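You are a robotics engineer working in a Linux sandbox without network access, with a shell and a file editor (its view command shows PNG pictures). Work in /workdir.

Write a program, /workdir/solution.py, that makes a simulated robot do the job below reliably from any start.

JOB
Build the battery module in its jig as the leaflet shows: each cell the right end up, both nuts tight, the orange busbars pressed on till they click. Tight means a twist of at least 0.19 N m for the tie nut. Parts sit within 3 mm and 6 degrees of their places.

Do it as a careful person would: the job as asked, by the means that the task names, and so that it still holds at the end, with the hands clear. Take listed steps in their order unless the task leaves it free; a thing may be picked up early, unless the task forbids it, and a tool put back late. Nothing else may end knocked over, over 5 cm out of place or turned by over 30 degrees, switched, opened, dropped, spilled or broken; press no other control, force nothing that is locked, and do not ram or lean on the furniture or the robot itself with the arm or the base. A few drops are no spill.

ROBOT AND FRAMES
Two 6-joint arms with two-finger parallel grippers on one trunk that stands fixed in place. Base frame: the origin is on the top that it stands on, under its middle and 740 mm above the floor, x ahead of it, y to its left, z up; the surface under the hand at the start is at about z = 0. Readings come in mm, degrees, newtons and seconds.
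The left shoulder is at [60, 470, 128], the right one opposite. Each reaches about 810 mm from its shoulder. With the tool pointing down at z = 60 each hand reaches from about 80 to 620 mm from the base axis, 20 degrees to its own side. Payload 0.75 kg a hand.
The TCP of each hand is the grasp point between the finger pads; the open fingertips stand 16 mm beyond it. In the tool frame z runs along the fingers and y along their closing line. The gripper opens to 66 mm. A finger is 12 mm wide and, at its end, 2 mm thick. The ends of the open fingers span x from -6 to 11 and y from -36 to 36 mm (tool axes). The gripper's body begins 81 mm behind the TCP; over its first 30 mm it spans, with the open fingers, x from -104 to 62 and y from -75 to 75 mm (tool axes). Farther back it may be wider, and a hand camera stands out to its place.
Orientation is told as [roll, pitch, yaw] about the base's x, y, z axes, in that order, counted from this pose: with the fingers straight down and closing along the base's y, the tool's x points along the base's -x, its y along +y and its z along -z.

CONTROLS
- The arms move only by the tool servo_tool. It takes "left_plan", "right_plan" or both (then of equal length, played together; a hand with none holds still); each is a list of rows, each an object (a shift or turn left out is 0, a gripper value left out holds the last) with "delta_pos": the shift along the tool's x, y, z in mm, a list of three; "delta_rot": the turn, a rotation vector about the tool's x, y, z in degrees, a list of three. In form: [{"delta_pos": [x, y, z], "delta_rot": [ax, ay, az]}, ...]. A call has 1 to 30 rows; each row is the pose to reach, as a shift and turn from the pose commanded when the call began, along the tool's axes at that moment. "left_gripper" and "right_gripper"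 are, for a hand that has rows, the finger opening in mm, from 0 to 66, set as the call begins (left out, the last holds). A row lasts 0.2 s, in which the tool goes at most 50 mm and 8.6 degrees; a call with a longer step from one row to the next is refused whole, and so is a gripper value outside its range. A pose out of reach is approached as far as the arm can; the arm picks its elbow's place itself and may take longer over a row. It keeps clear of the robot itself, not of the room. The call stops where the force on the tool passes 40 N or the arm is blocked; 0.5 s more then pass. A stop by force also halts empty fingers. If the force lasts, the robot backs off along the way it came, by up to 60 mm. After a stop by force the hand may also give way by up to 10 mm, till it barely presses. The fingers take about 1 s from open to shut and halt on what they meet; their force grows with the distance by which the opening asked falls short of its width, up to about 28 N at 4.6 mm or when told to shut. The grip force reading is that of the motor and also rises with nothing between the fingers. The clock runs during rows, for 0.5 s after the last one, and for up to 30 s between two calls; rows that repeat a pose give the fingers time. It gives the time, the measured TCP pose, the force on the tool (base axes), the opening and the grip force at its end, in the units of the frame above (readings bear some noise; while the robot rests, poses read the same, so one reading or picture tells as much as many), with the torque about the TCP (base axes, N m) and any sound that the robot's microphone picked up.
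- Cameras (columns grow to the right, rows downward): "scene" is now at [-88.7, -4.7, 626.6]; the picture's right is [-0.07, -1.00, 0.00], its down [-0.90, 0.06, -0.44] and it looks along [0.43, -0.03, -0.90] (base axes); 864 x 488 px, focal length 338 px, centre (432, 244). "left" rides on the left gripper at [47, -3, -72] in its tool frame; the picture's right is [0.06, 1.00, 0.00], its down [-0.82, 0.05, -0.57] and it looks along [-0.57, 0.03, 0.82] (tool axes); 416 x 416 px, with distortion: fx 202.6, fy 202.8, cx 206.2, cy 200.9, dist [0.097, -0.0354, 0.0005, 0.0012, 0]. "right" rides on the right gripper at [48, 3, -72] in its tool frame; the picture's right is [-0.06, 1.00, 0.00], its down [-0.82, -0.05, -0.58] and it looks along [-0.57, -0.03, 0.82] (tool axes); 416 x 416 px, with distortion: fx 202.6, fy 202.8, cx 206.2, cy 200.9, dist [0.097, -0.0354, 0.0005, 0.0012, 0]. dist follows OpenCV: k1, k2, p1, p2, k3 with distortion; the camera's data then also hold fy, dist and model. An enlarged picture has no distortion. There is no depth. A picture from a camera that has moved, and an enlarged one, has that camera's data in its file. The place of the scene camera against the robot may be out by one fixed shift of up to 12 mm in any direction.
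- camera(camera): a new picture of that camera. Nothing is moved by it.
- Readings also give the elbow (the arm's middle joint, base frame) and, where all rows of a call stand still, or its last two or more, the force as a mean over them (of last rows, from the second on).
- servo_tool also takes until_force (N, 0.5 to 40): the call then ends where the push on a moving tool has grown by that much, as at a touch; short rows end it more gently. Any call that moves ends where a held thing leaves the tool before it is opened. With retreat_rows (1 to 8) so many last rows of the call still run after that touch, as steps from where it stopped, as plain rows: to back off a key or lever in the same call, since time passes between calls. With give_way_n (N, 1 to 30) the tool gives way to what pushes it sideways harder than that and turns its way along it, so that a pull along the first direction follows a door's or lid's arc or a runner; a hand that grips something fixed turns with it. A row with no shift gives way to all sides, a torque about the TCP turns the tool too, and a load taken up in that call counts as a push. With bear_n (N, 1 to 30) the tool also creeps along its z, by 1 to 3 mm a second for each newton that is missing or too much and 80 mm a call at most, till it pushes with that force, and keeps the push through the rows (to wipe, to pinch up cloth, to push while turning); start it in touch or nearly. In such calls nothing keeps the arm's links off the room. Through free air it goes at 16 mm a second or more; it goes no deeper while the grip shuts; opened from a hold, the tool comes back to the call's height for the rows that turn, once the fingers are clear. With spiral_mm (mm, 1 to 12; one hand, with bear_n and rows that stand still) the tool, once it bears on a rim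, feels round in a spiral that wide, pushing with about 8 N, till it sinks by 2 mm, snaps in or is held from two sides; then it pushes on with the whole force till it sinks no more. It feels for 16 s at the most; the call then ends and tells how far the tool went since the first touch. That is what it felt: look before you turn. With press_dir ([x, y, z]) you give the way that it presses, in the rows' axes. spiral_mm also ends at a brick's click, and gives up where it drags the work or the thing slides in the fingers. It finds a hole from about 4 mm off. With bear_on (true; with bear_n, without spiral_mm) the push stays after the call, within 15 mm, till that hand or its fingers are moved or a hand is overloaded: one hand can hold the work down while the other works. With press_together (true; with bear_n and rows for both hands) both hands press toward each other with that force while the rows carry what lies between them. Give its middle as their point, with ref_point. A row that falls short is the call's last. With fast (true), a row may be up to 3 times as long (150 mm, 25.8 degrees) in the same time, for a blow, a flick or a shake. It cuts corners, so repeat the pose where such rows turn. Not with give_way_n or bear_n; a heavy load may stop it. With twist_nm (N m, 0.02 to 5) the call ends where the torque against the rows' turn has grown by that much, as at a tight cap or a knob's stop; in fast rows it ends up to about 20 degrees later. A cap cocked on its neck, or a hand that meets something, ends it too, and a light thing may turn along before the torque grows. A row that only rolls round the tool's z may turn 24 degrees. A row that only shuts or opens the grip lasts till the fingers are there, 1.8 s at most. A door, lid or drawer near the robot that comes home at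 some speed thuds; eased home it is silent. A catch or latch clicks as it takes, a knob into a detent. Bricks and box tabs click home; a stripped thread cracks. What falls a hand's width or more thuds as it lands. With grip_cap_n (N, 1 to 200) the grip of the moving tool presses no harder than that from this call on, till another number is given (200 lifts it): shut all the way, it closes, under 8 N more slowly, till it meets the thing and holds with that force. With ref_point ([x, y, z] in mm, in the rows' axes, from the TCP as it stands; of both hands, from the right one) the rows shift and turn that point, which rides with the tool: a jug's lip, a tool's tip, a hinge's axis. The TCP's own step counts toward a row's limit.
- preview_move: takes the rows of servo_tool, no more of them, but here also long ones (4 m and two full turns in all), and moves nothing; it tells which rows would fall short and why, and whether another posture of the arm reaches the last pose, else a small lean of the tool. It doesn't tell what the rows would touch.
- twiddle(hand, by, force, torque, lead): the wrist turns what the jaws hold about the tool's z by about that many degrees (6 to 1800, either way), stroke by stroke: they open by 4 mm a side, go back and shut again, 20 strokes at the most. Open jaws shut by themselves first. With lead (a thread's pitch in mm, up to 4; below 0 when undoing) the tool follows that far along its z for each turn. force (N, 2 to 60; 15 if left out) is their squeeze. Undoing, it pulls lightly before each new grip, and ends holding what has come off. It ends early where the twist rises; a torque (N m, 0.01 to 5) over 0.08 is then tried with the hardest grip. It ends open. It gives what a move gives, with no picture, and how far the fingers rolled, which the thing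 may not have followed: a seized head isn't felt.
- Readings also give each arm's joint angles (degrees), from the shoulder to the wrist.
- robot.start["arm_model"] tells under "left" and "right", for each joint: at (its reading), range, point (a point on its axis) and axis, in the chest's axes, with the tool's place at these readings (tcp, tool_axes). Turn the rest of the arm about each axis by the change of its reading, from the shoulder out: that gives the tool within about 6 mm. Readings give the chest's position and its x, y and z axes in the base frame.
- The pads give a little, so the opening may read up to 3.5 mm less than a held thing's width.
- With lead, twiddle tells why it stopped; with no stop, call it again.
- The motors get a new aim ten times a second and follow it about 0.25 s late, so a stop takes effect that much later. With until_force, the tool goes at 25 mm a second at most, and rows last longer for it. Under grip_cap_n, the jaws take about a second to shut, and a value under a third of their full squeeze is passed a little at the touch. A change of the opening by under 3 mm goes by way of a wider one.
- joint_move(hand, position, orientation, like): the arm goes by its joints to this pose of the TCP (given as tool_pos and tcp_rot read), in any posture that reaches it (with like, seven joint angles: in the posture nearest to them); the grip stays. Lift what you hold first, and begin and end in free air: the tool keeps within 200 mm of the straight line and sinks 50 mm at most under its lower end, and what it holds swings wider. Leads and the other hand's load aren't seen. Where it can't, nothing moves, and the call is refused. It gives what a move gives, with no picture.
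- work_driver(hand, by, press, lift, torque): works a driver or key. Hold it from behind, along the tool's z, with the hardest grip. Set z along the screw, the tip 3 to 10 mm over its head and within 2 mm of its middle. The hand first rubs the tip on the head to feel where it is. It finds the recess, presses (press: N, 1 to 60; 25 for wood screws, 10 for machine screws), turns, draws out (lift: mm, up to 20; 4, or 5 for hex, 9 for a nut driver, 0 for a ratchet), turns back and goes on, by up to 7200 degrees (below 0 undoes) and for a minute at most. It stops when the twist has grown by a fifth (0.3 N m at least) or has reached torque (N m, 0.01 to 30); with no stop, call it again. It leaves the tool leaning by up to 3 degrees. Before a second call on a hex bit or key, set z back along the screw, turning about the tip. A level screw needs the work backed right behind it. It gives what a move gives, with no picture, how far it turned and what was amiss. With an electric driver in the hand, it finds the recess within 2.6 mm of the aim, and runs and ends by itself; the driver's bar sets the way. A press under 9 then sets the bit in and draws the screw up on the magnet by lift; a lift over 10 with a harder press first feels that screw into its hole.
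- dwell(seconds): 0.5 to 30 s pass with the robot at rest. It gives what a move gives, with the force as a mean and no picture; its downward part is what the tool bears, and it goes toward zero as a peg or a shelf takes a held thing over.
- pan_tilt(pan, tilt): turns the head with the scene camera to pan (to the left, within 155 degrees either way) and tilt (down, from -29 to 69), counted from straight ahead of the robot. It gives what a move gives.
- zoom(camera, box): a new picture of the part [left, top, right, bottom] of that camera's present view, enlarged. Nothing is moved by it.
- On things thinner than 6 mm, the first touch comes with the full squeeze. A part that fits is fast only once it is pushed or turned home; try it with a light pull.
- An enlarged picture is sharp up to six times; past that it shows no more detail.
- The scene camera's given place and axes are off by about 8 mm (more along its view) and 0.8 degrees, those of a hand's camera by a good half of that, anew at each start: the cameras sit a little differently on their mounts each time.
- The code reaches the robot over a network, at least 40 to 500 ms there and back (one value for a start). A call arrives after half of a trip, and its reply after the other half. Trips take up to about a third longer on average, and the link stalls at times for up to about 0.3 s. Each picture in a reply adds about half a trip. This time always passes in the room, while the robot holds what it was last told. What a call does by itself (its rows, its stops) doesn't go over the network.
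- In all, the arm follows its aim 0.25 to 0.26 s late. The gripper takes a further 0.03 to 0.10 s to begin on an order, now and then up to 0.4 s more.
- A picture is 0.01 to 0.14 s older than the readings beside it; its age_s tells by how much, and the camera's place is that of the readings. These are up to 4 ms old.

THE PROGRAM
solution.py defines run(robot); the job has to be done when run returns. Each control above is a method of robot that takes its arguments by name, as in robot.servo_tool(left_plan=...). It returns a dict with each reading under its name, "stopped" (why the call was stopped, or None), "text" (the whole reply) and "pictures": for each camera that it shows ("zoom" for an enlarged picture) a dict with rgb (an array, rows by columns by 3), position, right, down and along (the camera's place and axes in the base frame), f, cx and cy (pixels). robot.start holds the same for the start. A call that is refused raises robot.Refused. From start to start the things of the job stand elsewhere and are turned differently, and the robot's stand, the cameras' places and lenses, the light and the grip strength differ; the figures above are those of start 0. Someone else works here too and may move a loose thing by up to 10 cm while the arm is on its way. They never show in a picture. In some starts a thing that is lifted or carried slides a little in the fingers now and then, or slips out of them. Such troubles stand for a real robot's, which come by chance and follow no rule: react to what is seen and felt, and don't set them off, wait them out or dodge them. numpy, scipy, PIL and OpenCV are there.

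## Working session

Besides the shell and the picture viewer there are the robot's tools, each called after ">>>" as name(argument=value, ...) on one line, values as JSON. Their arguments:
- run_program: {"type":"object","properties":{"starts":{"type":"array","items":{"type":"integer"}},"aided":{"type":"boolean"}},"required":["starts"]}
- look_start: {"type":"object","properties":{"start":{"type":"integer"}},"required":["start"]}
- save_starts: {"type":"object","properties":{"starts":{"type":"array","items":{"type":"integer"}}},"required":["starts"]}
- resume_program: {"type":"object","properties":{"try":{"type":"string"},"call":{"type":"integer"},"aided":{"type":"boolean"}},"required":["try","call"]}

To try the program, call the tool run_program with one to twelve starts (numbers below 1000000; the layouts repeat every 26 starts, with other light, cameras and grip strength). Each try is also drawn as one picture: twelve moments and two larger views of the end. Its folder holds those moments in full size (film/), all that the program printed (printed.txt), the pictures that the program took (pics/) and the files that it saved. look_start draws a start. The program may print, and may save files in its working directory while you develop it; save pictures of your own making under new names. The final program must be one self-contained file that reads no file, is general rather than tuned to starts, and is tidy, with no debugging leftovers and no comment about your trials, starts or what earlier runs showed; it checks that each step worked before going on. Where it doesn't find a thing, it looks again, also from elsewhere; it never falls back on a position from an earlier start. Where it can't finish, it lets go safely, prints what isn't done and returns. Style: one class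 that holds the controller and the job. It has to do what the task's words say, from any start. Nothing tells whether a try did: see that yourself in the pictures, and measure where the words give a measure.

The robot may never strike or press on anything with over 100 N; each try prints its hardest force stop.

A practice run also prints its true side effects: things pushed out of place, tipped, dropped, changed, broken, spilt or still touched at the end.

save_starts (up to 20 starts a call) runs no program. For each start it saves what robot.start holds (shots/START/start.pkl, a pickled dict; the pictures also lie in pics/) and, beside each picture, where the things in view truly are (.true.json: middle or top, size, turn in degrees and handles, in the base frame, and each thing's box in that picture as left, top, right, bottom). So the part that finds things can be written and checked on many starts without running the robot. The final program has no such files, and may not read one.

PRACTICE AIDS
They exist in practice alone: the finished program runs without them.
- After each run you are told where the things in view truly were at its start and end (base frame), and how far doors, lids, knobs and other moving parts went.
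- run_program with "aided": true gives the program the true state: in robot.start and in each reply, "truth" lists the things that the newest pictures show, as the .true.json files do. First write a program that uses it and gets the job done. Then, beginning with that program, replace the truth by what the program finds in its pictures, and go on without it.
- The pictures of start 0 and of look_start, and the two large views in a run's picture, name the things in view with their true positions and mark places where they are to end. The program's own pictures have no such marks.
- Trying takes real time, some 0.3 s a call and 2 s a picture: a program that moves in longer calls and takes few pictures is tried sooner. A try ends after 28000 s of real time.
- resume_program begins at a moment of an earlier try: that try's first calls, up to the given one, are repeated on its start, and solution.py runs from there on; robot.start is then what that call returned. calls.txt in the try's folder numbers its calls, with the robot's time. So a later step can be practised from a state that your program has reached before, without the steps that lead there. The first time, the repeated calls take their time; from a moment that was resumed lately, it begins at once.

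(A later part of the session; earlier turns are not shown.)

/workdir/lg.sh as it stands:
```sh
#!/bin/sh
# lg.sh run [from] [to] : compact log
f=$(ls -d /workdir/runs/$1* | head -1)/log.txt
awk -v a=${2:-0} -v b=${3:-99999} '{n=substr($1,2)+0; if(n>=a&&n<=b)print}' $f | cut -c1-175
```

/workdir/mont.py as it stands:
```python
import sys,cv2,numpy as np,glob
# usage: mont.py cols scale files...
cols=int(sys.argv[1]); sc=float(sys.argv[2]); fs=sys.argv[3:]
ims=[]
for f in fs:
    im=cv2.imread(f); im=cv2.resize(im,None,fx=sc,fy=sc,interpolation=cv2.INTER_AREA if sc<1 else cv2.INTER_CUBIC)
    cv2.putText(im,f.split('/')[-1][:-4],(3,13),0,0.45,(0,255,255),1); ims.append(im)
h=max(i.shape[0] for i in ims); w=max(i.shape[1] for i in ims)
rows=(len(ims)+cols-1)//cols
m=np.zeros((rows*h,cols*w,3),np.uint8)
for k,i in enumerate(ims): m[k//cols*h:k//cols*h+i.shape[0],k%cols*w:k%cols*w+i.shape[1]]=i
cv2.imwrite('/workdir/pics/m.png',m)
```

```bash
cd /workdir; ./lg.sh 033_start6 586 800 | grep -E "\*\*|found|sees nut" | grep -v "s sees" | cut -c1-130 | head -60; r=runs/033_start6/v; python mont.py 3 0.8 $r/0585.jpg $r/0601.jpg $r/0603.jpg $(ls $r/06{0[4-9],1*}.jpg 2>/dev/null | head -3)
```

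```text
[586] ** MISHAP a tie nut the right arm did not get where it was sent
[599] found nut 1.51 [ 453. -264.    0.] 0
[599] ** choice nut right 0.8 0.7 200 [  0.   0.  21.   0.   0. 180.]
[601]    r sees nut33 ok n=54 share=0.69 surp=3.4 step=[ 3.85 -2.57 -0.59  0.03 -0.14  0.06]
[603]    r sees nut33 ok n=54 share=0.71 surp=0.9 step=[ 0.39 -0.29 -0.48 -0.01  0.08  0.  ]
[606] ** gripped 24.3 33.1 [ 0.4   0.17  0.87  0.03  0.02 -0.03]
[608]    r sees nut33 ok n=39 share=0.86 surp=1.3 step=[-0.12  0.25 -1.15  0.55  0.41  0.01]
[608] ** in hand [  0.45   0.24  23.     0.29   0.97 179.96] 24.3
[611]    r sees nut33 ok n=40 share=0.83 surp=0.8 step=[-0.03 -0.01 -0.11 -0.77  0.11 -0.02]
[611] ** in hand [  0.48   0.26  23.09   1.49   1.15 179.97] 24.3
[614]    r sees nut33 ok n=39 share=0.83 surp=0.5 step=[-0.02 -0.01 -0.06 -0.19  0.28 -0.02]
[614] ** in hand [  0.5    0.29  23.14   1.79   1.57 179.98] 24.3
[616]    r sees nut33 ok n=39 share=0.51 surp=2.4 step=[ 0.21  0.22 -0.99 -1.07  0.26 -0.05]
[616] ** in hand [   0.33    0.21   24.07   -3.47   -1.95 -179.92] 24.3
[616] ** lowered 3 [-4.39  0.89  7.57 -0.03 -0.26 -0.06]
[619]    r sees nut33 NO n=54 share=0.36 surp=1.8 step=[-0.03  1.51 -0.57 -0.12  1.43  0.09]
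[623] ** MISHAP a tie nut it is not seen in its place
[632] found nut 0.98 [ 331. -154.    0.] 0
[632] ** choice nut right 17.4 0.7 340 [  0.   0.  21.   0.   0. 180.]
[632] ** choice nut right 1.9 0.0 300 [  3.42  -0.    20.4   31.26  -0.   177.27]
[635]    r sees nut33 NO n=55 share=0.00 surp=0.0 step=[0. 0. 0. 0. 0. 0.]
[636]    r sees nut33 NO n=55 share=0.12 surp=2.2 step=[-8.12 -7.86  0.45 -0.   -0.01 -0.  ]
[636] ** MISHAP a tie nut it is not where it was seen
[654]    l sees nut32 ok n=55 share=1.00 surp=1.3 step=[1.07 3.9  0.2  0.03 0.03 0.05]
[656]    l sees nut32 ok n=50 share=1.00 surp=0.9 step=[-0.31 -0.3  -0.54  0.09  0.08 -0.01]
[669] ** choice nut right 4251.7 0.7 340 [  0.   0.  21.   0.   0. 180.]
[669] ** choice nut left 2.0 0.0 140 [  3.42  -0.    20.4   31.26  -0.   177.27]
[672]    l sees nut32 ok n=54 share=0.95 surp=1.2 step=[ 0.03  0.5   0.8   0.16 -0.07  0.02]
[674]    l sees nut32 ok n=55 share=1.00 surp=1.7 step=[ 0.57  1.05  0.6   0.06 -0.06 -0.04]
[676] ** gripped 24.9 33.0 [-0.89  0.2  -0.15  0.05  0.    0.05]
[678]    l sees nut32 ok n=43 share=0.97 surp=2.0 step=[-0.93 -0.18  1.34 -0.58 -0.37  0.07]
[678] ** in hand [   3.04    0.28   19.05  -31.07   -1.12 -177.19] 24.9
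[681] ** aside [136. -18.   0.] 0.02290506751986162 153
[684]    l sees nut32 ok n=42 share=0.95 surp=0.2 step=[ 0.01 -0.03  0.02 -0.08 -0.07 -0.01]
[689] ** choice nut right 2.5 0.7 180 [  0.   0.  21.   0.   0. 180.]
[694]    r sees nut32 ok n=54 share=0.79 surp=1.6 step=[-0.36 -2.06  0.69 -0.4   0.13  0.18]
[696]    r sees nut32 ok n=54 share=0.71 surp=1.5 step=[ 0.25 -0.15  1.02 -0.06 -0.01 -0.04]
[703] ** gripped 25.0 33.2 [-0.17 -0.04 -1.09 -0.27  0.04 -0.06]
[705]    r sees nut32 ok n=48 share=0.85 surp=2.9 step=[ 0.09 -1.75  0.69 -3.12 -1.36 -1.15]
[705] ** in hand [   1.62   -0.03   19.25   -4.69    1.46 -178.83] 25.0
[707]    r sees nut32 ok n=47 share=0.62 surp=1.2 step=[-0.1   0.3  -0.17  0.03  0.66  0.21]
[707] ** in hand [   1.35    0.07   19.44   -4.65    0.44 -179.04] 25.0
[709]    r sees nut32 ok n=47 share=0.72 surp=2.0 step=[ 0.38  0.    0.56  0.96 -0.43  0.1 ]
[709] ** in hand [   1.32   -0.16   18.92   -3.18    1.12 -179.18] 25.0
[719]    r sees nut32 NO n=40 share=0.41 surp=4.2 step=[ 0.3   1.4   0.13 -0.83  0.08 -0.01]
[720]    r sees nut32 ok n=40 share=0.65 surp=4.1 step=[ 0.23  2.06  9.43 25.9  -0.8   0.95]
[720] ** in hand [ -1.18  -0.29   9.61 -37.12  -2.2  175.74] 24.2
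[720] ** lowered 3 [-5.24 -0.54 16.68  0.67 26.71  0.59]
[723]    r sees nut32 ok n=44 share=0.86 surp=1.2 step=[ 0.18  0.37 -0.15  0.31 -0.19  0.03]
[723] ** in hand [ -1.53  -0.42   9.62 -37.59  -2.5  175.63] 24.2
[723] ** MISHAP a tie nut it has turned too far in the hand
[726] ** aside [ 424. -282.    0.] 0.035271296833017725 153
[728]    r sees nut32 ok n=44 share=0.91 surp=2.0 step=[-0.02  0.2  -0.86  0.2   0.02  0.04]
[756]    r sees nut32 ok n=49 share=0.84 surp=1.2 step=[ 0.44  2.93  0.51 -0.06 -0.07  0.22]
[762] ** choice nut right 0.7 0.7 0 [  0.   0.  21.   0.   0. 180.]
[764]    r sees nut32 ok n=54 share=0.69 surp=1.4 step=[ 0.23 -0.21  0.97 -0.24 -0.07  0.03]
[766]    r sees nut32 ok n=55 share=0.79 surp=1.0 step=[ 0.07 -0.28  0.64 -0.04  0.05  0.03]
[770] ** gripped 24.2 33.2 [ 0.05  0.41 -0.89  0.08  0.14  0.23]
[772]    r sees nut32 ok n=39 share=0.89 surp=2.2 step=[-1.32 -0.29  0.57 -1.36  2.29 -0.34]
[772] ** in hand [   1.48   -0.04   19.56   -4.      0.42 -179.38] 24.2
```

View /workdir/pics/m.png

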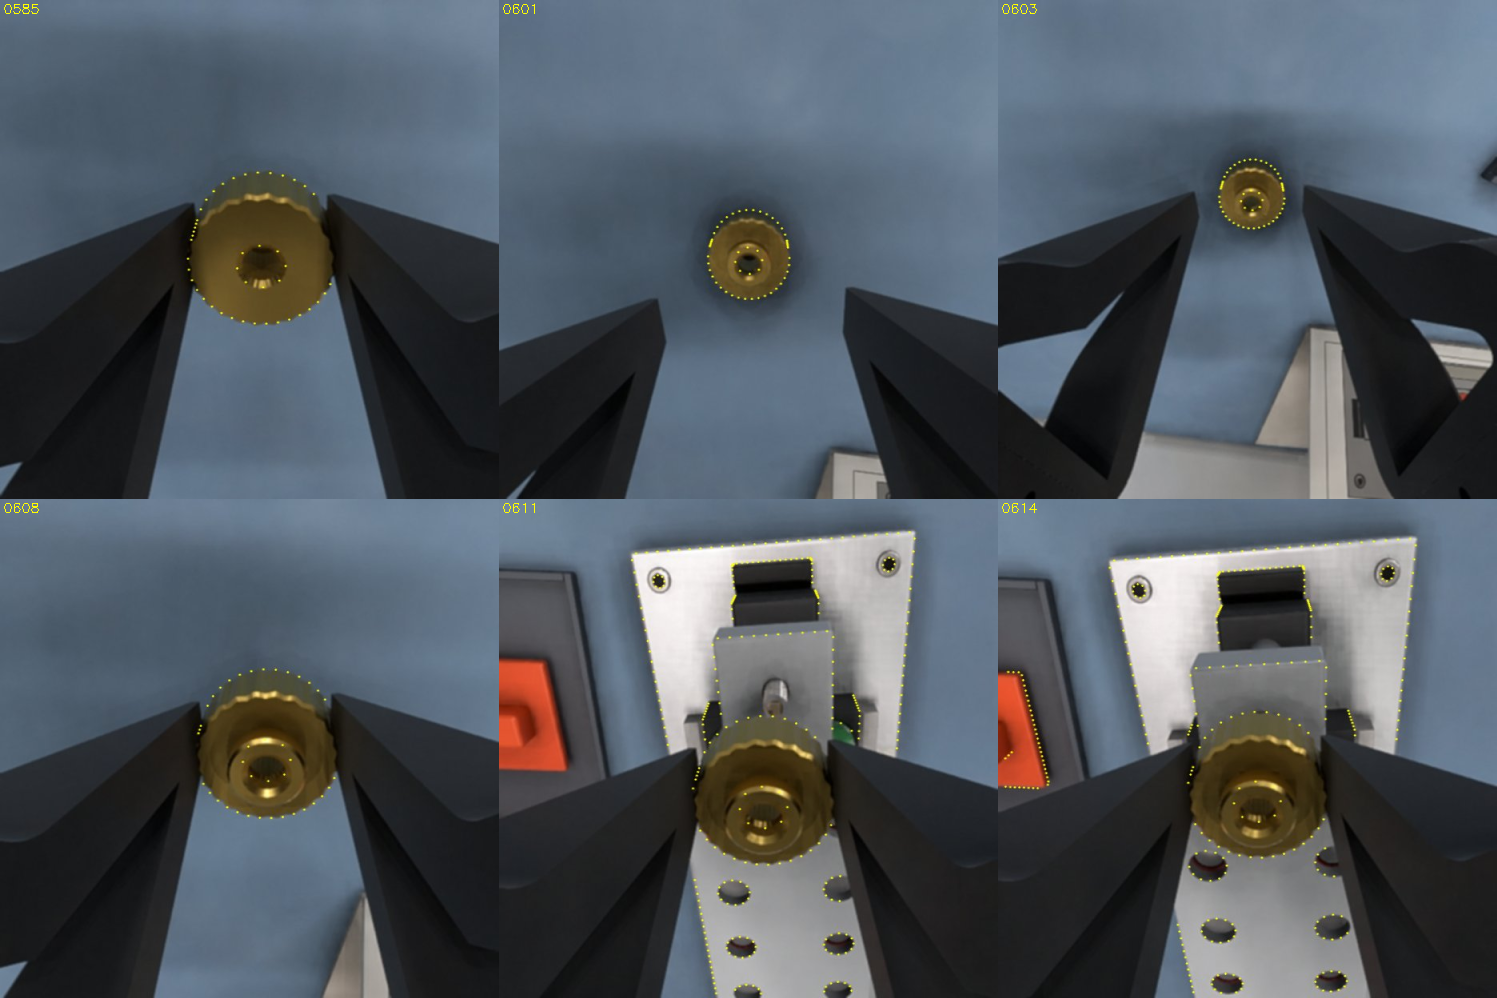

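```bash
cd /workdir; wc -l src/*.py; cat src/g_steps.py
```

```text
   88 src/a_geom.py
   65 src/b2_fit.py
  222 src/b_vision.py
  177 src/c_parts.py
  135 src/d_kin.py
  305 src/e_core.py
  117 src/f_job.py
  345 src/g_steps.py
 1454 total

    # ------------------------------------------------------------ taking a part

    def strain(self, arm, T, but=None):
        """How awkward a pose of the tool is: out of reach, near a joint's end, or near other things."""
        chain, inner = self.as_read(arm, T)
        q = posture(chain, inner)
        miss = norm(gap(inner, forward(chain, q)[0]))
        room = np.minimum(q - chain.low, chain.high - q)
        cost = 200 * miss + np.maximum(8 - room, 0).sum() + 0.5 * max(0.0, 52 - q[2]) + 0.02 * abs(q[5])
        hand = apply(T, HAND)
        for thing in self.parts + [self.stand]:
            if thing is not arm.load and thing is not but:
                cost += max(0.0, 20 + depth_in(thing.shape, apply(inv(self.where(thing)), hand)).max()) ** 2 / 10
        return cost

    def grips_for(self, place):
        """Strain, arm and grip for each way of lowering a part into a place, the handiest first."""
        spec, seat, options = KINDS[place.kind], self.seat(place), []
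        for arm in self.arms:
            for side in (0, 180):
                for tilt, shift in spec.grips:
                    grip = grip_pose(place.kind, side, tilt, shift)
                    cost = max(self.strain(arm, raised(seat, height) @ grip) for height in (0, spec.mouth + 15))
                    options.append((cost + 0.5 * abs(tilt - spec.grips[0][0]) + 0.3 * abs(shift), arm, grip))
        return sorted(options, key=lambda option: option[0])

    def choose(self, part, grips):
        """The one of these grips that is best also for picking the part up, and from which side."""
        best = Record(cost=np.inf)
        for cost, arm, grip in grips:
            for spin in KINDS[part.kind].spins if cost < best.cost - 3 else ():
                T = self.where(part) @ pose(yaw=spin) @ grip
                total = cost + self.strain(arm, T, part) + 10 * sum(norm(gap(T, failed)) < 15 for failed in self.tried)
                if total < best.cost:
                    total = max(total, cost + self.strain(arm, raised(T, 50), part))
                if total < best.cost:
                    best = Record(cost=total, arm=arm, grip=grip, spin=spin)
        self.note('choice', part.kind, best.arm.name, round(best.cost, 1), round(grips[0][0], 1), best.spin, gap(best.grip, pose(axes=DOWN)))  #dev
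        return best

    def fetch(self, place):
        """Takes a part for a place, by way of the table if the arm that suits the place cannot reach it."""
        if not self.loose(place.kind):
            raise RuntimeError('none was found')
        part = min(self.loose(place.kind), key=lambda other: norm(gap(self.where(other), self.seat(place))[:3]))
        grips = self.grips_for(place)
        choice = self.choose(part, grips)
        if choice.cost > grips[0][0] + AWKWARD and is_small(part):
            far = [(0.0, arm, grip_pose(part.kind, 0, 20)) for arm in self.arms]
            self.put_aside(self.take(part, self.choose(part, far)), taker=grips[0][1])
            choice = self.choose(part, grips)
        return self.take(part, choice)

    def spot(self, arm, part):
        """Makes sure that a loose part still is where it was, or very near."""
        for doubt in ([0.5, 0.5, 0, 0, 0, 0.5], [5.0, 5.0, 2.0, 0, 0, 5.0]):
            self.loosen(part, np.multiply(doubt, [1, 1, 1, 1, 1, len(KINDS[part.kind].yaws) > 1]))
            if self.inspect(arm.camera, part, self.around(part, 35)):
                return
        self.doubted.append(self.where(part)[:3, 3])
        self.forget(part)
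        raise RuntimeError('it is not where it was seen')

    def take(self, part, choice):
        """Grips a part and lifts it; gives the arm that holds it."""
        arm, spec = choice.arm, KINDS[part.kind]
        part.T = part.T @ pose(yaw=choice.spin)
        low = spec.top - spec.pad + 14

        def goal(height):
            return raised(self.where(part) @ choice.grip, height)
        self.tried.append(goal(0))
        self.park(but=arm)
        self.travel(arm, goal(low + 45), spec.opening)
        self.spot(arm, part)
        self.move(arm, goal(low))
        self.spot(arm, part)
        self.settle(arm, goal(low), box((0,), (-30, 30), (16,)), 1.0)
        self.move(arm, goal(0), 6.0, free=False)
        self.settle(arm, goal(0), [16 * Z], 1.0)
        self.grip(arm, 0)
        self.note('gripped', arm.opening, self.reply[arm.name + '_grasp_force'], gap(self.where(arm.tool), goal(0)))  #dev
        start, away = self.where(arm.tool), self.off_the_foot(part)
        if part.T[2, 3] < JIG_TOP - 2:
            part.home = pose(away) @ part.T
        arm.load, part.floor, part.grip = part, -99.0, choice.grip
        self.hand_over(part, arm.tool)
        self.loosen(part, [0.7, 1.2, 0.7, 1.2, 1.2, 1.2], PAD)
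        for step in ([0.4 * away + 3 * Z] if away.any() else []) + [away + 45 * Z]:
            self.move(arm, pose(step) @ start, 8.0, free=False)
        self.check_load(arm)
        return arm

    def off_the_foot(self, part):
        """The shift that brings a part on the table clear of the arms' feet."""
        points = apply(self.where(part), part.shape.rows[:, :3])
        away = min((((point - arm.chain.points[0]) * (1, 1, 0)) for arm in self.arms for point in points), key=norm)
        return away / norm(away) * np.clip(FOOT + 20 - norm(away), 0, 25)

    def holds(self, arm):
        width = KINDS[arm.load.kind].width
        return width - 5 < arm.opening < width + 2

    def check_load(self, arm, place=None):
        """Measures anew how the load sits in the fingers, where it may have slid, and where its place is."""
        part = arm.load
        if not self.holds(arm):
            raise RuntimeError('it is not in the hand')
        points = self.around(part)
        if place:
            points = np.vstack([points, apply(self.seat(place), box((-40, 40), (-40, 40), (20,)))])
        for doubt in ([0.3, 0.1, 0.3, 0.15, 0.7, 0.15], [4.0, 0.3, 4.0, 0.7, 8.0, 0.7]):
            self.loosen(part, doubt, PAD)
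            seen = self.inspect(arm.camera, part, points)
            if place and part.kind in ('lower', 'plate'):  # the hand's camera does not show how their ends lie
                from_above = self.inspect(self.head, part, np.vstack([points, self.around(self.built['jig'])]))
                seen = from_above or (seen and part.kind == 'lower')
            if seen:
                self.note('in hand', gap(part.T, pose(axes=DOWN)), arm.opening)  #dev
                return
        raise RuntimeError('it sits badly in the hand')

    # ------------------------------------------------------------ setting it down

    def seat(self, place):
        return self.where(self.built[place.on]) @ place.seat

    def misfit(self, part, place):
        """How far the ends of a part's underside are from their places: sideways and upward."""
        keys = KINDS[part.kind].keys
        misses = apply(inv(self.seat(place)) @ self.where(part), keys) - keys
        return np.linalg.norm(misses[:, :2], axis=1).max(), misses[:, 2].max()

    def over(self, arm, seat, height):
        """The tool's pose that holds its load so high over a seat."""
        return raised(seat, height) @ inv(arm.load.T)

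    def line_up(self, arm, place, height, tolerance):
        self.check_load(arm, place)
        goal = self.over(arm, self.seat(place), height)
        if lean(arm.load.grip @ arm.load.T) > 15 or self.strain(arm, goal) > 150:
            raise RuntimeError('it has turned too far in the hand')
        self.settle(arm, goal, apply(arm.load.T, KINDS[place.kind].keys), tolerance)

    def feed_in(self, arm, place):
        """Lowers the load into its place; where it catches, lifts it and aims anew, and then a little aside."""
        spec = KINDS[place.kind]
        self.travel(arm, self.over(arm, self.seat(place), spec.approach))
        self.line_up(arm, place, spec.approach, 2.5)
        for aside in (0 * X, 0 * X, X, -X, Y, -Y):
            aim = Record(kind=place.kind, on=place.on, seat=place.seat @ pose(aside))
            self.move(arm, self.over(arm, self.seat(aim), spec.mouth + 4), 10.0, free=False)
            self.line_up(arm, aim, spec.mouth + 4, spec.play)
            if self.press_on(arm, aim) if place.kind == 'busbar' else self.slide_in(arm, aim):
                return
            self.lift(arm, max(0.0, spec.mouth + 4 - self.misfit(arm.load, place)[1]) + 2)
            self.loosen(arm.tool, WOBBLE)
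        raise RuntimeError('it catches on its way in')

    def slide_in(self, arm, place):
        """Whether the load goes all the way down; one that catches may slide or turn in the fingers."""
        spec, shove = KINDS[place.kind], 0.0
        for height in spec.stages:
            self.move(arm, self.over(arm, self.seat(place) @ pose(shove * X), height), 4.0, free=False)
            self.check_load(arm, place)
            self.note('lowered', height, gap(inv(self.seat(place)) @ self.where(arm.load), np.eye(4)))  #dev
            sideways, upward = self.misfit(arm.load, place)
            if sideways > 3.5 or upward > max(height, spec.rest) + spec.give or lean(self.where(arm.load)) > 6:
                return False
            if place.kind == 'lower':  # an end that hangs on its stop comes off it when shoved toward the other end
                shove = np.clip(-100 * self.where(arm.load)[2, 0], -2.5, 2.5)
        return upward < max(height, spec.rest) + 3.5

    def press_on(self, arm, place):
        """Whether the load clicks on; after the click it gets one more push."""
        for height in KINDS[place.kind].stages:
            self.move(arm, self.over(arm, self.seat(place), height), 4.0, free=False)
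            self.note('pressed', height, gap(inv(self.seat(place)) @ self.where(arm.load), np.eye(4)))  #dev
            if self.clicked:
                self.move(arm, self.over(arm, self.seat(place), height - 7), 4.0, free=False)
                self.lift(arm, 0.0)
                return True
        return False

    def release(self, arm, parent):
        part = arm.load
        self.hand_over(part, parent)
        self.grip(arm, min(66.0, KINDS[part.kind].width + (4 if part.kind == 'plate' else 6)))
        self.loosen(part, [1.0, 1.0, 1.5, 1.0, 1.0, 1.0])
        self.loosen(arm.tool, 0.5 * WOBBLE)
        arm.load = None

    def put_aside(self, arm, taker=None):
        """Stands the load on the table: a big part where it lay, a small one where the taker can reach it."""
        part = arm.load

        def toward(other, spot):
            return heading(other.chain.points[0] - spot)

        def cost(seat):
            taking = taker and self.strain(taker, hand_pose(seat[:3, 3] + 30 * Z, toward(taker, seat[:3, 3])))
            return self.strain(arm, self.over(arm, seat, 0)) + (taking or 0.0)
        seats = [pose(spot, yaw=toward(arm, spot) - heading(part.T[0, :3])) for spot in self.bare_spots()
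                 ] if is_small(part) else []
        seat = min(seats or [part.home, part.home @ pose(yaw=180)], key=cost)
        self.note('aside', seat[:3, 3], cost(seat), len(seats))  #dev
        self.travel(arm, self.over(arm, seat, 25))
        self.match(self.picture(arm.camera, self.around(part)), part)
        self.settle(arm, self.over(arm, seat, 25), [part.T[:3, 3]], 2.0)
        self.move(arm, self.over(arm, seat, -4), 5.0, free=False)
        self.release(arm, None)
        self.put(part, None, pose(part.T[:3, 3] * (1, 1, 0) + seat[2, 3] * Z, seat[:3, :3]), [3, 3, 0.2, 0.2, 0.2, 2])
        self.lift(arm, 45)

    # ------------------------------------------------------------ the nuts

    def screw_down(self, nut, place):
        """Turns a nut that sits on its stud, stroke by stroke, until it is tight."""
        spec, arm = KINDS['nut'], self.grips_for(place)[0][1]
        self.put(nut, nut.parent, raised(place.seat, self.misfit(nut, place)[1]), [0.2, 0.2, 1.0, 0.2, 0.2, 0.0])
        behind = heading(arm.chain.points[0] - self.seat(place)[:3, 3])
        grip = grip_pose('nut', behind + STROKE / 2 - heading(self.seat(place)[:3, 0]), 0)
        self.park(but=arm)
        self.travel(arm, raised(self.where(nut) @ grip, 22), spec.opening)
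        if not self.inspect(arm.camera, nut, self.around(nut, 50)):
            self.forget(nut)
            raise RuntimeError('it is not on its stud')
        self.settle(arm, raised(self.where(nut) @ grip, 22), [16 * Z], 1.5)
        self.move(arm, self.where(nut) @ grip, 6.0, free=False)
        for _ in range(int(2 * spec.rest / PITCH * 360 / STROKE)):
            self.settle(arm, self.where(nut) @ grip, [10 * Z], 1.0)
            start, height = arm.aim[5], self.misfit(nut, place)[1]
            self.grip(arm, 0)
            if abs(arm.opening - spec.width) > 5:
                raise RuntimeError('the fingers miss it')
            if height > spec.rest - 1.2:  # a light push until the thread has taken
                self.lift(arm, -2.0)
            tight = not self.roll(arm, STROKE, twist_nm=0.2) and self.tighten(arm)
            self.grip(arm, spec.opening)
            self.roll(arm, arm.sense * (start - arm.aim[5]))
            nut.T = raised(nut.T, -np.clip(height, 0.0, PITCH * STROKE / 360))
            self.loosen(nut, [0, 0, 0.4, 0, 0, 0])
            self.inspect(arm.camera, nut, self.around(nut, 50))
            self.note('nut', gap(nut.T, place.seat))  #dev
            if tight:
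                self.lift(arm, 45)
                if self.misfit(nut, place)[1] > 2.5:
                    raise RuntimeError('it binds before it is down')
                return
        raise RuntimeError('it does not get tight')

    def tighten(self, arm):
        """Turns on in small steps; True once the twist is high enough, or levels off well above what is needed."""
        twists = []
        while len(twists) < 10 and max(twists, default=0.0) < TIGHT:
            self.roll(arm, 2.0)
            twists.append(-forward(arm.chain, arm.q)[0][:3, 2] @ self.reply[arm.name + '_moment'])
        self.note('twists', np.array(twists))  #dev
        return max(twists) > 0.8 * TIGHT

    # ------------------------------------------------------------ the job

    def confirm(self, arm, part, place):
        """Looks whether a part that was let go sits in its place."""
        for doubt in (0.0, 4.0):
            self.loosen(part, doubt * np.ones(6))
            seen = not arm.parked and self.inspect(arm.camera, part, self.around(part, 40))
            if not (seen and is_small(part)):
                self.park()
                seen = self.inspect(self.head, part, self.around(self.built['jig'], 40)) or seen
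            if seen:
                sideways, upward = self.misfit(part, place)
                self.note('verified', place.kind, gap(part.T, place.seat), round(sideways, 1), round(upward, 1))  #dev
                if sideways < 4.5 and upward < KINDS[part.kind].rest + KINDS[part.kind].proud and lean(part.T) < 7:
                    return
                self.hand_over(part, None)
                raise RuntimeError('it does not sit in its place')
        self.forget(part)
        raise RuntimeError('it is not seen in its place')

    def install(self, place):
        """One try at a step of the leaflet; a nut that already sits on its stud stays there."""
        if not self.placed:
            arm = self.fetch(place)
            part, self.clicked = arm.load, False
            self.feed_in(arm, place)
            self.release(arm, self.built[place.on])
            if place.kind == 'plate':  # it drops the last bit, since the fingers do not fit between the cells
                part.T = raised(part.T, -self.misfit(part, place)[1])
            self.lift(arm, 45)
            self.confirm(arm, part, place)
            self.placed = part
        if place.kind == 'nut':
            self.screw_down(self.placed, place)
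        if place.kind == 'upper':  # the studs leave it no play
            self.put(self.placed, self.placed.parent, place.seat @ pose(yaw=180 * (self.placed.T[0, 0] < 0)), np.zeros(6))
        self.built[place.kind], self.placed, self.tried = self.placed, None, []

    def empty_hands(self):
        for arm in self.arms:
            if arm.load and self.holds(arm):
                self.put_aside(arm)
            elif not arm.parked:
                if arm.load:
                    self.forget(arm.load)
                    arm.load = None
                self.grip(arm, min(66.0, arm.opening + 10))
                self.lift(arm, 30)
        self.park()

    def set_up(self):
        self.aim_head(0, 62)
        self.survey()
        if not self.loose('jig'):
            raise RuntimeError('the jig was not found')
        self.built['jig'] = self.loose('jig')[0]
        for arm in self.arms:
            self.calibrate(arm)

    def persist(self, name, step):
        """Tries a step until it works, each time anew with empty hands and a fresh look at the table."""
        for attempt in range(TRIES):
            try:
                if attempt:
                    self.empty_hands()
                    self.survey()
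                step()
                return True
            except (RuntimeError, self.robot.Refused) as mishap:
                print(f'Trouble with {name}: {mishap}.')
                self.note('MISHAP', name, mishap)  #dev
        return False

    def build(self):
        if self.built or self.persist('the jig', self.set_up):
            while self.todo and self.persist(self.todo[0].name, lambda: self.install(self.todo[0])):
                self.todo.pop(0)
                self.checkpoint(str(len(LEAFLET) - len(self.todo)))  #dev
        self.persist('clearing the hands', self.empty_hands)
        print('Not done: ' + ', '.join(place.name for place in self.todo) if self.todo else 'The module is built.')


def run(robot):
    Assembler(robot).build()
```

```bash
cd /workdir; cat src/f_job.py; cat src/c_parts.py
```

```text
    # ------------------------------------------------------------ finding the parts

    def aim_head(self, pan, tilt):
        self.call('pan_tilt', pan=pan, tilt=tilt)
        told = camera_pose(self.robot.camera(camera='scene')['pictures']['scene'])
        self.put(self.head, None, told, [10, 10, 10, 0.7, 0.7, 0.7])

    def add_part(self, kind, T):
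        """A part that may rest on the table about there."""
        part = self.spare.pop() if self.spare else self.add_body(kind)
        part.kind, part.shape, part.floor = kind, MODELS[kind], KINDS[kind].floor
        self.put(part, None, T, KINDS[kind].resting)
        self.parts.append(part)
        return part

    def forget(self, part):
        self.parts.remove(part)
        self.placed = None if part is self.placed else self.placed
        self.spare.append(part)

    def loose(self, kind):
        return [part for part in self.parts if part.kind == kind and part.parent is None]

    def missing(self):
        """How many more of each kind have to be found."""
        wanted = Counter(['jig', 'leaflet'] + [place.kind for place in self.todo[bool(self.placed):]])
        return {kind: wanted[kind] - len(self.loose(kind)) for kind in KINDS if wanted[kind] > len(self.loose(kind))}

    def is_taken(self, T):
        """Whether a known thing already is where another would stand."""
        spots = [T[:3, 3] + height * Z for height in (4, 12)]
        return any(depth_in(other.shape, apply(inv(self.where(other)), spots)).max() > -6 for other in self.parts)

    def find(self, kind, views):
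        """Adds the best places for the missing parts of a kind in views of the table."""
        spec, count, spots, graded = KINDS[kind], self.missing().get(kind, 0), [], []
        for view, area in views if count else []:
            found = search_table(view, self.where(view.camera), MODELS[kind], spec.level, area, spec.yaws, spec.grid)
            if kind == 'lower':  # only their colours tell its ends apart
                found += [(score, T @ pose(yaw=180)) for score, T in found]
            spots += [(score - sum(norm(T[:3, 3] - spot) < 8 for spot in self.doubted), T, view)
                      for score, T in found if score > 0.3]
        for score, T, view in sorted(spots, key=lambda spot: -spot[0]):
            if len(graded) < 2 * count + 6 and not self.is_taken(T):
                part = self.add_part(kind, T)
                fit = self.fit(view, part, within=1.5 + spec.grid)
                graded += [(score + fit.share, T, view)] if fit and fit.good else []
                self.forget(part)
        for grade, T, view in sorted(graded, key=lambda spot: -spot[0]):
            if kind in self.missing() and not self.is_taken(T):
                part = self.add_part(kind, T)
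                self.note_find(kind, grade, T, [g[0] for g in graded])  #dev
                if not self.match(view, part, within=1.5 + spec.grid):
                    self.forget(part)

    def area_view(self, x, y):
        """An enlarged scene picture of an area of the table, with that area."""
        return self.picture(self.head, box(np.add(x, (-90, 90)), np.add(y, (-60, 60)), (0,))), (x, y)

    def survey(self):
        """Checks where the loose parts are and finds the missing ones, with the hands' cameras if need be."""
        self.park()
        views = [self.area_view(x, y) for x in ((-80, 150), (150, 380), (380, 620))
                 for y in ((-660, -220), (-220, 220), (220, 660))]
        for part in [part for kind in KINDS if kind != 'jig' for part in self.loose(kind)]:
            fits = [self.fit(view, part) for view, _ in views]
            if any(fits) and not any(fit.good for fit in fits if fit):
                self.forget(part)
        for kind in self.missing():
            if kind == 'minus' and self.loose('plus'):  # their tray shows them best in a picture of its own
                spots = np.array([self.where(cell)[:2, 3] for cell in self.loose('plus')])
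                x, y = np.c_[spots.min(0) - 60, spots.max(0) + 60]
                views.insert(0, (self.picture(self.head, box(x, y, (20, 74))), (x, y)))
            self.find(kind, views)
        for arm in self.arms:
            for x, y in ((380, 330), (330, 90), (150, 200)):
                if set(self.missing()) - {'leaflet'}:
                    self.look_from_above(arm, x, y * arm.side)
        self.park()

    def look_from_above(self, arm, x, y):
        """Looks for the missing parts with a hand's camera."""
        self.park(but=arm)
        self.travel(arm, hand_pose((x, y, 230), heading((x, y) - arm.chain.points[0, :2]), 0), 66)
        view = self.picture(arm.camera)
        for part in list(self.parts):
            self.match(view, part)
        for kind in self.missing():
            self.find(kind, [(view, ((x - 220, x + 220), (y - 220, y + 220)))])

    def bare_spots(self):
        """Points in front of the robot around which the scene camera shows nothing but table."""
        self.park()
        view, (x, y) = self.area_view((40, 460), (-330, 330))
        grid = np.stack(np.meshgrid(np.arange(*x, 2.0), np.arange(*y, 2.0), [0.0], indexing='ij'), -1)[:, :, 0]
        u = project(view, apply(inv(self.where(self.head)), grid)).astype(np.float32)
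        flat = cv2.remap(view.tints[..., 1:], u[..., 0], u[..., 1], cv2.INTER_LINEAR)
        unlike = abs(flat - np.median(flat, axis=(0, 1))) * (0.4, 1, 1, 1) > 0.15
        edge = abs(flat - cv2.blur(flat, (5, 5))) > 0.06
        room = 2 * cv2.distanceTransform(np.pad(~(unlike | edge).any(2), 1).astype(np.uint8), cv2.DIST_L2, 5)
        return grid[::12, ::12][room[1:-1:12, 1:-1:12] > 34]

    def calibrate(self, arm):
        """Learns where the hand's camera sits from the fingers, and the joints' errors from views of the jig."""
        for opening in (24, 66):
            self.grip(arm, opening)
            tips = apply(self.where(arm.tool), box((-9, 9), (-opening, opening), (-20, 16)))
            self.match(self.picture(arm.camera, tips), arm.fingers)
        jig = self.built['jig']
        for turn, tilt, height in ((0, 15, 190), (40, 5, 160), (-35, 20, 160)):
            centre = self.where(jig)[:3, 3]
            back = (arm.chain.points[0] - centre) * (1, 1, 0)
            at = centre + back / norm(back) * max(60.0, norm(back) - 470) + height * Z
            self.travel(arm, hand_pose(at, heading(back) + turn, tilt))
            self.inspect(arm.camera, jig, self.around(jig, 150))
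        self.park()


# ---------------------------------------------------------------- the parts
# A part's origin is under its middle; x runs from the jig's red end to its black end.

JIG_TOP, HOLDER_TOP, SOCKET_FLOOR, SHOULDER, STUD_TOP = 10.0, 22.0, 4.0, 65.0, 93.0
COLUMNS, ROWS, STUDS = (np.arange(6) - 2.5) * 26.0, (-18.0, 18.0), (-106.0, 106.0)
FOOT = 120.0  # the radius of an arm's foot
CELL_LENGTH, PLATE_HEIGHT, UPPER_HEIGHT, NUT_HEIGHT, BUSBAR_HEIGHT = 70.0, 42.0, 14.0, 17.0, 24.0
SOCKETS = [(x, y) for x in COLUMNS for y in ROWS]


def jig_model():
    red, black = ((-129.7, -122), (-14, 14), (10, 20.5)), ((122, 129.7), (-14, 14), (10, 20.5))
    edges = [top((-135.2, 135.2), (-51.2, 51.2), JIG_TOP, LIGHT, step=4),
             outline(*red, RED, 'X', 2), outline(*black, DARK, 'x', 2)]
    edges += [ring((x, y, 13.2), 2.1, DARK, 8, least=0.49) for x in (-126, 126) for y in (-42, 42)]
    guides = [box((x - 9, x + 9), y, (10, 20)) for x in (-66, 66) for y in ((-40, -31), (31, 40))]
    return model(edges, [box((-136, 136), (-52, 52), (0, JIG_TOP)), box(*red), box(*black)] + guides)


def lower_model():
    body = (-80, 80), (-30.5, 30.5), (0, HOLDER_TOP)
    red, black = ((-120, -80), (-15, 15), (0, 21)), ((80, 120), (-15, 15), (0, 21))
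    edges = [outline(*body, DARK), outline(*red, RED, 'X', 2), outline(*black, DARK, 'x')]
    for x, y in SOCKETS:
        edges += [ring((x, y, HOLDER_TOP), 12.3, DARK, 14), ring((x, y, 4.1), 4.9, WARM, 8, least=0.88)]
    posts = [cylinder(x, r, z) for x in STUDS for r, z in ((6, (21, SHOULDER)), (3, (SHOULDER, STUD_TOP)))]
    tab = box((84, 90, 96, 116), (-11, -5, 5, 11), (21,))
    marks = [(tab * (-1, 1, 1), True), (tab, False)]
    return model(edges, [box(*body), box(*red), box(*black)] + posts, marks=marks)


def upper_model():
    body, tabs = ((-80, 80), (-30.5, 30.5)), ((-120, 120), (-15, 15))
    edges = [top(*body, UPPER_HEIGHT, LIGHT, 'yY'), top((-120, -82), tabs[1], UPPER_HEIGHT, LIGHT, 'xyY'),
             top((82, 120), tabs[1], UPPER_HEIGHT, LIGHT, 'XyY')]
    edges += [top(body[0], y, UPPER_HEIGHT, LIGHT, 'xX') for y in ((-30, -16), (16, 30))]
    edges += [ring((x, y, UPPER_HEIGHT), 5.4, DARK, 12) for x, y in SOCKETS]
    edges += [ring((x, 0, UPPER_HEIGHT), 3.4, DARK, 10) for x in STUDS]
    return model(edges, [box(*body, (0, UPPER_HEIGHT)), box(*tabs, (0, UPPER_HEIGHT))])


def cell_model(plus_up):
    """A cell as it stands; its plus end has a red cap."""
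    flank = np.arange(1.5, 69, 2.5)
    cap = flank > 60 if plus_up else flank < 10
    if plus_up:
        edges = [ring((0, 0, 69.3), 10.45, RED, 28, rim=True), ring((0, 0, 69.8), 4.4, LIGHT, 16),
                 faint(ring((0, 0, 0.5), 10.4, GREEN, 28, -Z, True))]
    else:
        edges = [ring((0, 0, 69.7), 10.45, GREEN, 28, rim=True), ring((0, 0, 70), 8.6, GREEN, 24, own=1),
                 faint(ring((0, 0, 1.3), 10.4, RED, 28, -Z, True))]
    flanks = [(0, 10.5, flank[cap], RED), (0, 10.5, flank[~cap], GREEN)]
    return model(edges, [cylinder(0, 10.5, (0.5, 69.5))], flanks, [(cylinder(0, 7.5, (69.5,)), plus_up)])


def plate_model():
    """The plate has a pink pad on each side."""
    face = (-98.4, 98.4), (-5.5, 5.5), PLATE_HEIGHT - 0.2, LIGHT
    edges = [top(*face, 'yY'), top(*face, 'xX', 1.5)]
    for side in (-1, 1):
        edges += [line((-75, 6 * side, 1.8), (75, 6 * side, 1.8), Z, side * Y, RED)]
        edges += [line((x, 6 * side, 4), (x, 6 * side, 38), -np.sign(x) * X, side * Y, RED, step=2) for x in (-78.3, 78.3)]
    return model(edges, [box((-98.5, 98.5), (-5.6, 5.6), (0, PLATE_HEIGHT))], bevel=1.0)


def nut_model():
    """The nut's knurled body stands on a narrow collar."""
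    edges = [ring((0, 0, 16.7), 12.7, WARM, 36, rim=True), ring((0, 0, 5.7), 12.7, WARM, 36, -Z, True),
             ring((0, 0, 16.15), 3.3, DARK, 12), faint(ring((0, 0, 16.3), 12.7, LIGHT, 36, None, least=0.2))]
    solids = [cylinder(0, 12.7, (6, NUT_HEIGHT)), cylinder(0, 7, (0, 6))]
    return model(edges, solids, [(0, 12.7, np.arange(7.5, 16, 1.5), WARM)])


def busbar_model():
    """The busbar's sheet stands on four pegs and has a handle."""
    sheet, handle = ((-23.9, 23.9), (-26.9, 26.9), (5, 9.7)), ((-6.8, 6.8), (-17.8, 17.8), (9.7, BUSBAR_HEIGHT))
    pegs = box((-17, 17), (-22, 22), (0, 5))
    return model([outline(*sheet, RED, step=2), faint(outline(*handle, RED, 'z'))], [box(*sheet), box(*handle), pegs])


def finger_model(opening):
    """The two wedge-shaped fingers and the hand behind them, in the tool's frame."""
    edges = []
    solids = [box((-30, 33), (-75, 75), (-111, -81)), box((-35, 35), (-40, 40), (-230, -111)),
              box((-104, -35), (-28, 28), (-165, -85))]
    for side in (-1, 1):
        def at(x, y, back):
            return x, side * (opening / 2 + y), 16.0 - back
        edges += [line(at(7.9, 1.8, 0), at(14.9, 16.1, 34), -Z - X, -Z, DARK, step=1.5),
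                  line(at(-2.0, 0, 0), at(-14.3, 3.4, 34), side * Y, -Z, DARK, step=1.5),
                  line(at(-1.0, 0, 0), at(6.9, 0, 0), side * Y, -Z, DARK, step=1.0)]
        wedge = [at(x, y, 0) for x in (-2, 7.9) for y in (0, 1.8)]
        wedge += [at(x, y, 52) for x in (-20.8, 18.7) for y in (5.2, 23.6)]
        solids += [np.array(wedge), np.array([at(x, y, b) for x in (-27, 33) for y in (6, 27) for b in (54, 97)])]
    return model(edges, solids)


def leaflet_model():
    """The leaflet's stand, with its origin in the middle of its foot; it leans back along x."""
    edges = [line((0, -210, 0), (0, 210, 0), X, Z, LIGHT, step=8)]
    edges += [line((3, y, 4), (40, y, 61), -np.sign(y) * Y, Z, LIGHT) for y in (-214, 214)]
    return model(edges, [np.array([(x, y, z) for x, z in ((0, 0), (165, 253), (330, 0)) for y in (-214, 214)])])


def stand_model():
    """The robot's pole and the feet of its arms."""
    feet = [cylinder(60, r, (0, z)) + y * Y for y in (-470, 470) for r, z in ((FOOT, 20), (108, 70), (70, 190))]
    return model([ring((0, 0, 0), 45, DARK)], [cylinder(0, 50, (0, 20)), cylinder(0, 35, (0, 600))] + feet)


MODELS = dict(leaflet=leaflet_model(), stand=stand_model(), jig=jig_model(), lower=lower_model(), upper=upper_model(),
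              plus=cell_model(True), minus=cell_model(False), plate=plate_model(), nut=nut_model(),
              busbar=busbar_model())


def sought(level, yaws, grid, slack, rock, floor=-99.0):
    """A kind of part rests at a level, give or take `slack` mm and `rock` degrees; below `floor` it is hidden."""
    spin = 20.0 if len(yaws) > 1 else 0.0
    return dict(level=level, yaws=yaws, grid=grid, floor=floor, resting=[30.0, 30.0, slack, rock, rock, spin])


def held(width, opening, pad, top, mass, grips, spins):
    """The fingers close along the part's y at the height `pad`.

    A grip is a tilt of the hand and a shift from the part's middle, both toward the camera; the first is the best.
    """
    return dict(width=width, opening=opening, pad=pad, top=top, mass=mass, grips=grips, spins=spins)


def fitted(approach, mouth, stages, play, ends=(0,), rest=0.0, give=5.0, proud=3.0):
    """Heights over the seat: where the part arrives, where it may catch, where it is lowered to, where it rests.

    At its mouth, the points `ends` along its underside have to be right within `play` mm.
    A part has caught on something if it seems `give` mm too high on its way down, or `proud` mm in the end.
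    """
    return dict(approach=approach, mouth=mouth, stages=stages, play=play, keys=box(ends, (0,), (0,)), rest=rest,
                give=give, proud=proud)


ANY_SPIN = range(0, 360, 20)
CENTRED = [(tilt, 0) for tilt in (8, 0, 14, 20, 26, 32)]
ANYWHERE = [(tilt, shift) for shift in (0, -25, 25) for tilt, _ in CENTRED]
BETWEEN_POSTS = [(12, 0), (6, 0), (17, 0), (12, -20), (12, -35), (22, -35), (6, 18), (0, 30), (-8, 38)]
CELL = Record(**sought(4, [0], 1.0, 0.4, 1.0, 28.0), **held(21, 33, 59, CELL_LENGTH, 0.05, CENTRED, ANY_SPIN),
              **fitted(82, 18, (10, -3), 0.7, proud=6.0))
KINDS = dict(  # in the order in which they are sought
    jig=Record(**sought(0, range(-130, -49, 2), 2.0, 0.2, 0.05)),
    leaflet=Record(**sought(0, range(-30, 31, 2), 4.0, 6.0, 1.0)),
    lower=Record(**sought(0, range(0, 360, 3), 2.0, 0.2, 0.1), **held(61, 66, 11, HOLDER_TOP, 0.1, BETWEEN_POSTS, (0,)),
                 **fitted(45, 10, (3, 0, -3), 1.0, (-100, 100), give=8.0)),
    upper=Record(**sought(0, range(0, 180, 3), 2.0, 0.2, 0.1), **held(61, 66, 9, UPPER_HEIGHT, 0.05, ANYWHERE, (0, 180)),
                 **fitted(50, 28, (20, 10, -3), 0.8, STUDS)),
    plus=CELL,
    minus=CELL,
    plate=Record(**sought(0, range(0, 180, 3), 2.0, 0.2, 0.2), **held(12, 30, 37, PLATE_HEIGHT, 0.1, ANYWHERE, (0, 180)),
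                 **fitted(82, 52, (37, 21), 0.8, (-85, 85))),
    busbar=Record(**sought(5, range(0, 180, 6), 2.0, 1.5, 3.0), **held(36, 47, 18, BUSBAR_HEIGHT, 0, CENTRED, (0, 180)),
                  **fitted(30, 5, (-3, -8, -14, -20), 0.8, (-13, 13))),
    nut=Record(**sought(0, [0], 1.0, 0.2, 0.2), **held(26, 38, 11, NUT_HEIGHT, 0, [(0, 0)], ANY_SPIN),
               **fitted(40, 14, (12, 10, 8, 3), 0.5, rest=6.0)))


def places(name, kind, on, spots):
    return [Record(name=name, kind=kind, on=on, seat=pose(spot)) for spot in spots]


LEAFLET = (places('the lower holder', 'lower', 'jig', [JIG_TOP * Z])
           + places('a minus-up cell', 'minus', 'lower', box(COLUMNS[4::-2], ROWS, [SOCKET_FLOOR]))
           + places('a plus-up cell', 'plus', 'lower', box(COLUMNS[5::-2], ROWS, [SOCKET_FLOOR]))
           + places('the cooling plate', 'plate', 'lower', [HOLDER_TOP * Z])
           + places('the upper holder', 'upper', 'lower', [SHOULDER * Z])
           + places('a tie nut', 'nut', 'upper', box(STUDS[::-1], [0], [UPPER_HEIGHT]))
           + places('a busbar', 'busbar', 'upper', box((-52, 0, 52), [0], [UPPER_HEIGHT - 4.5])))
PITCH, STROKE = 1.0, 170.0  # of the nuts' thread, and of the wrist that turns them
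TIGHT = 0.4  # N m as read, which includes the wrist's friction
```

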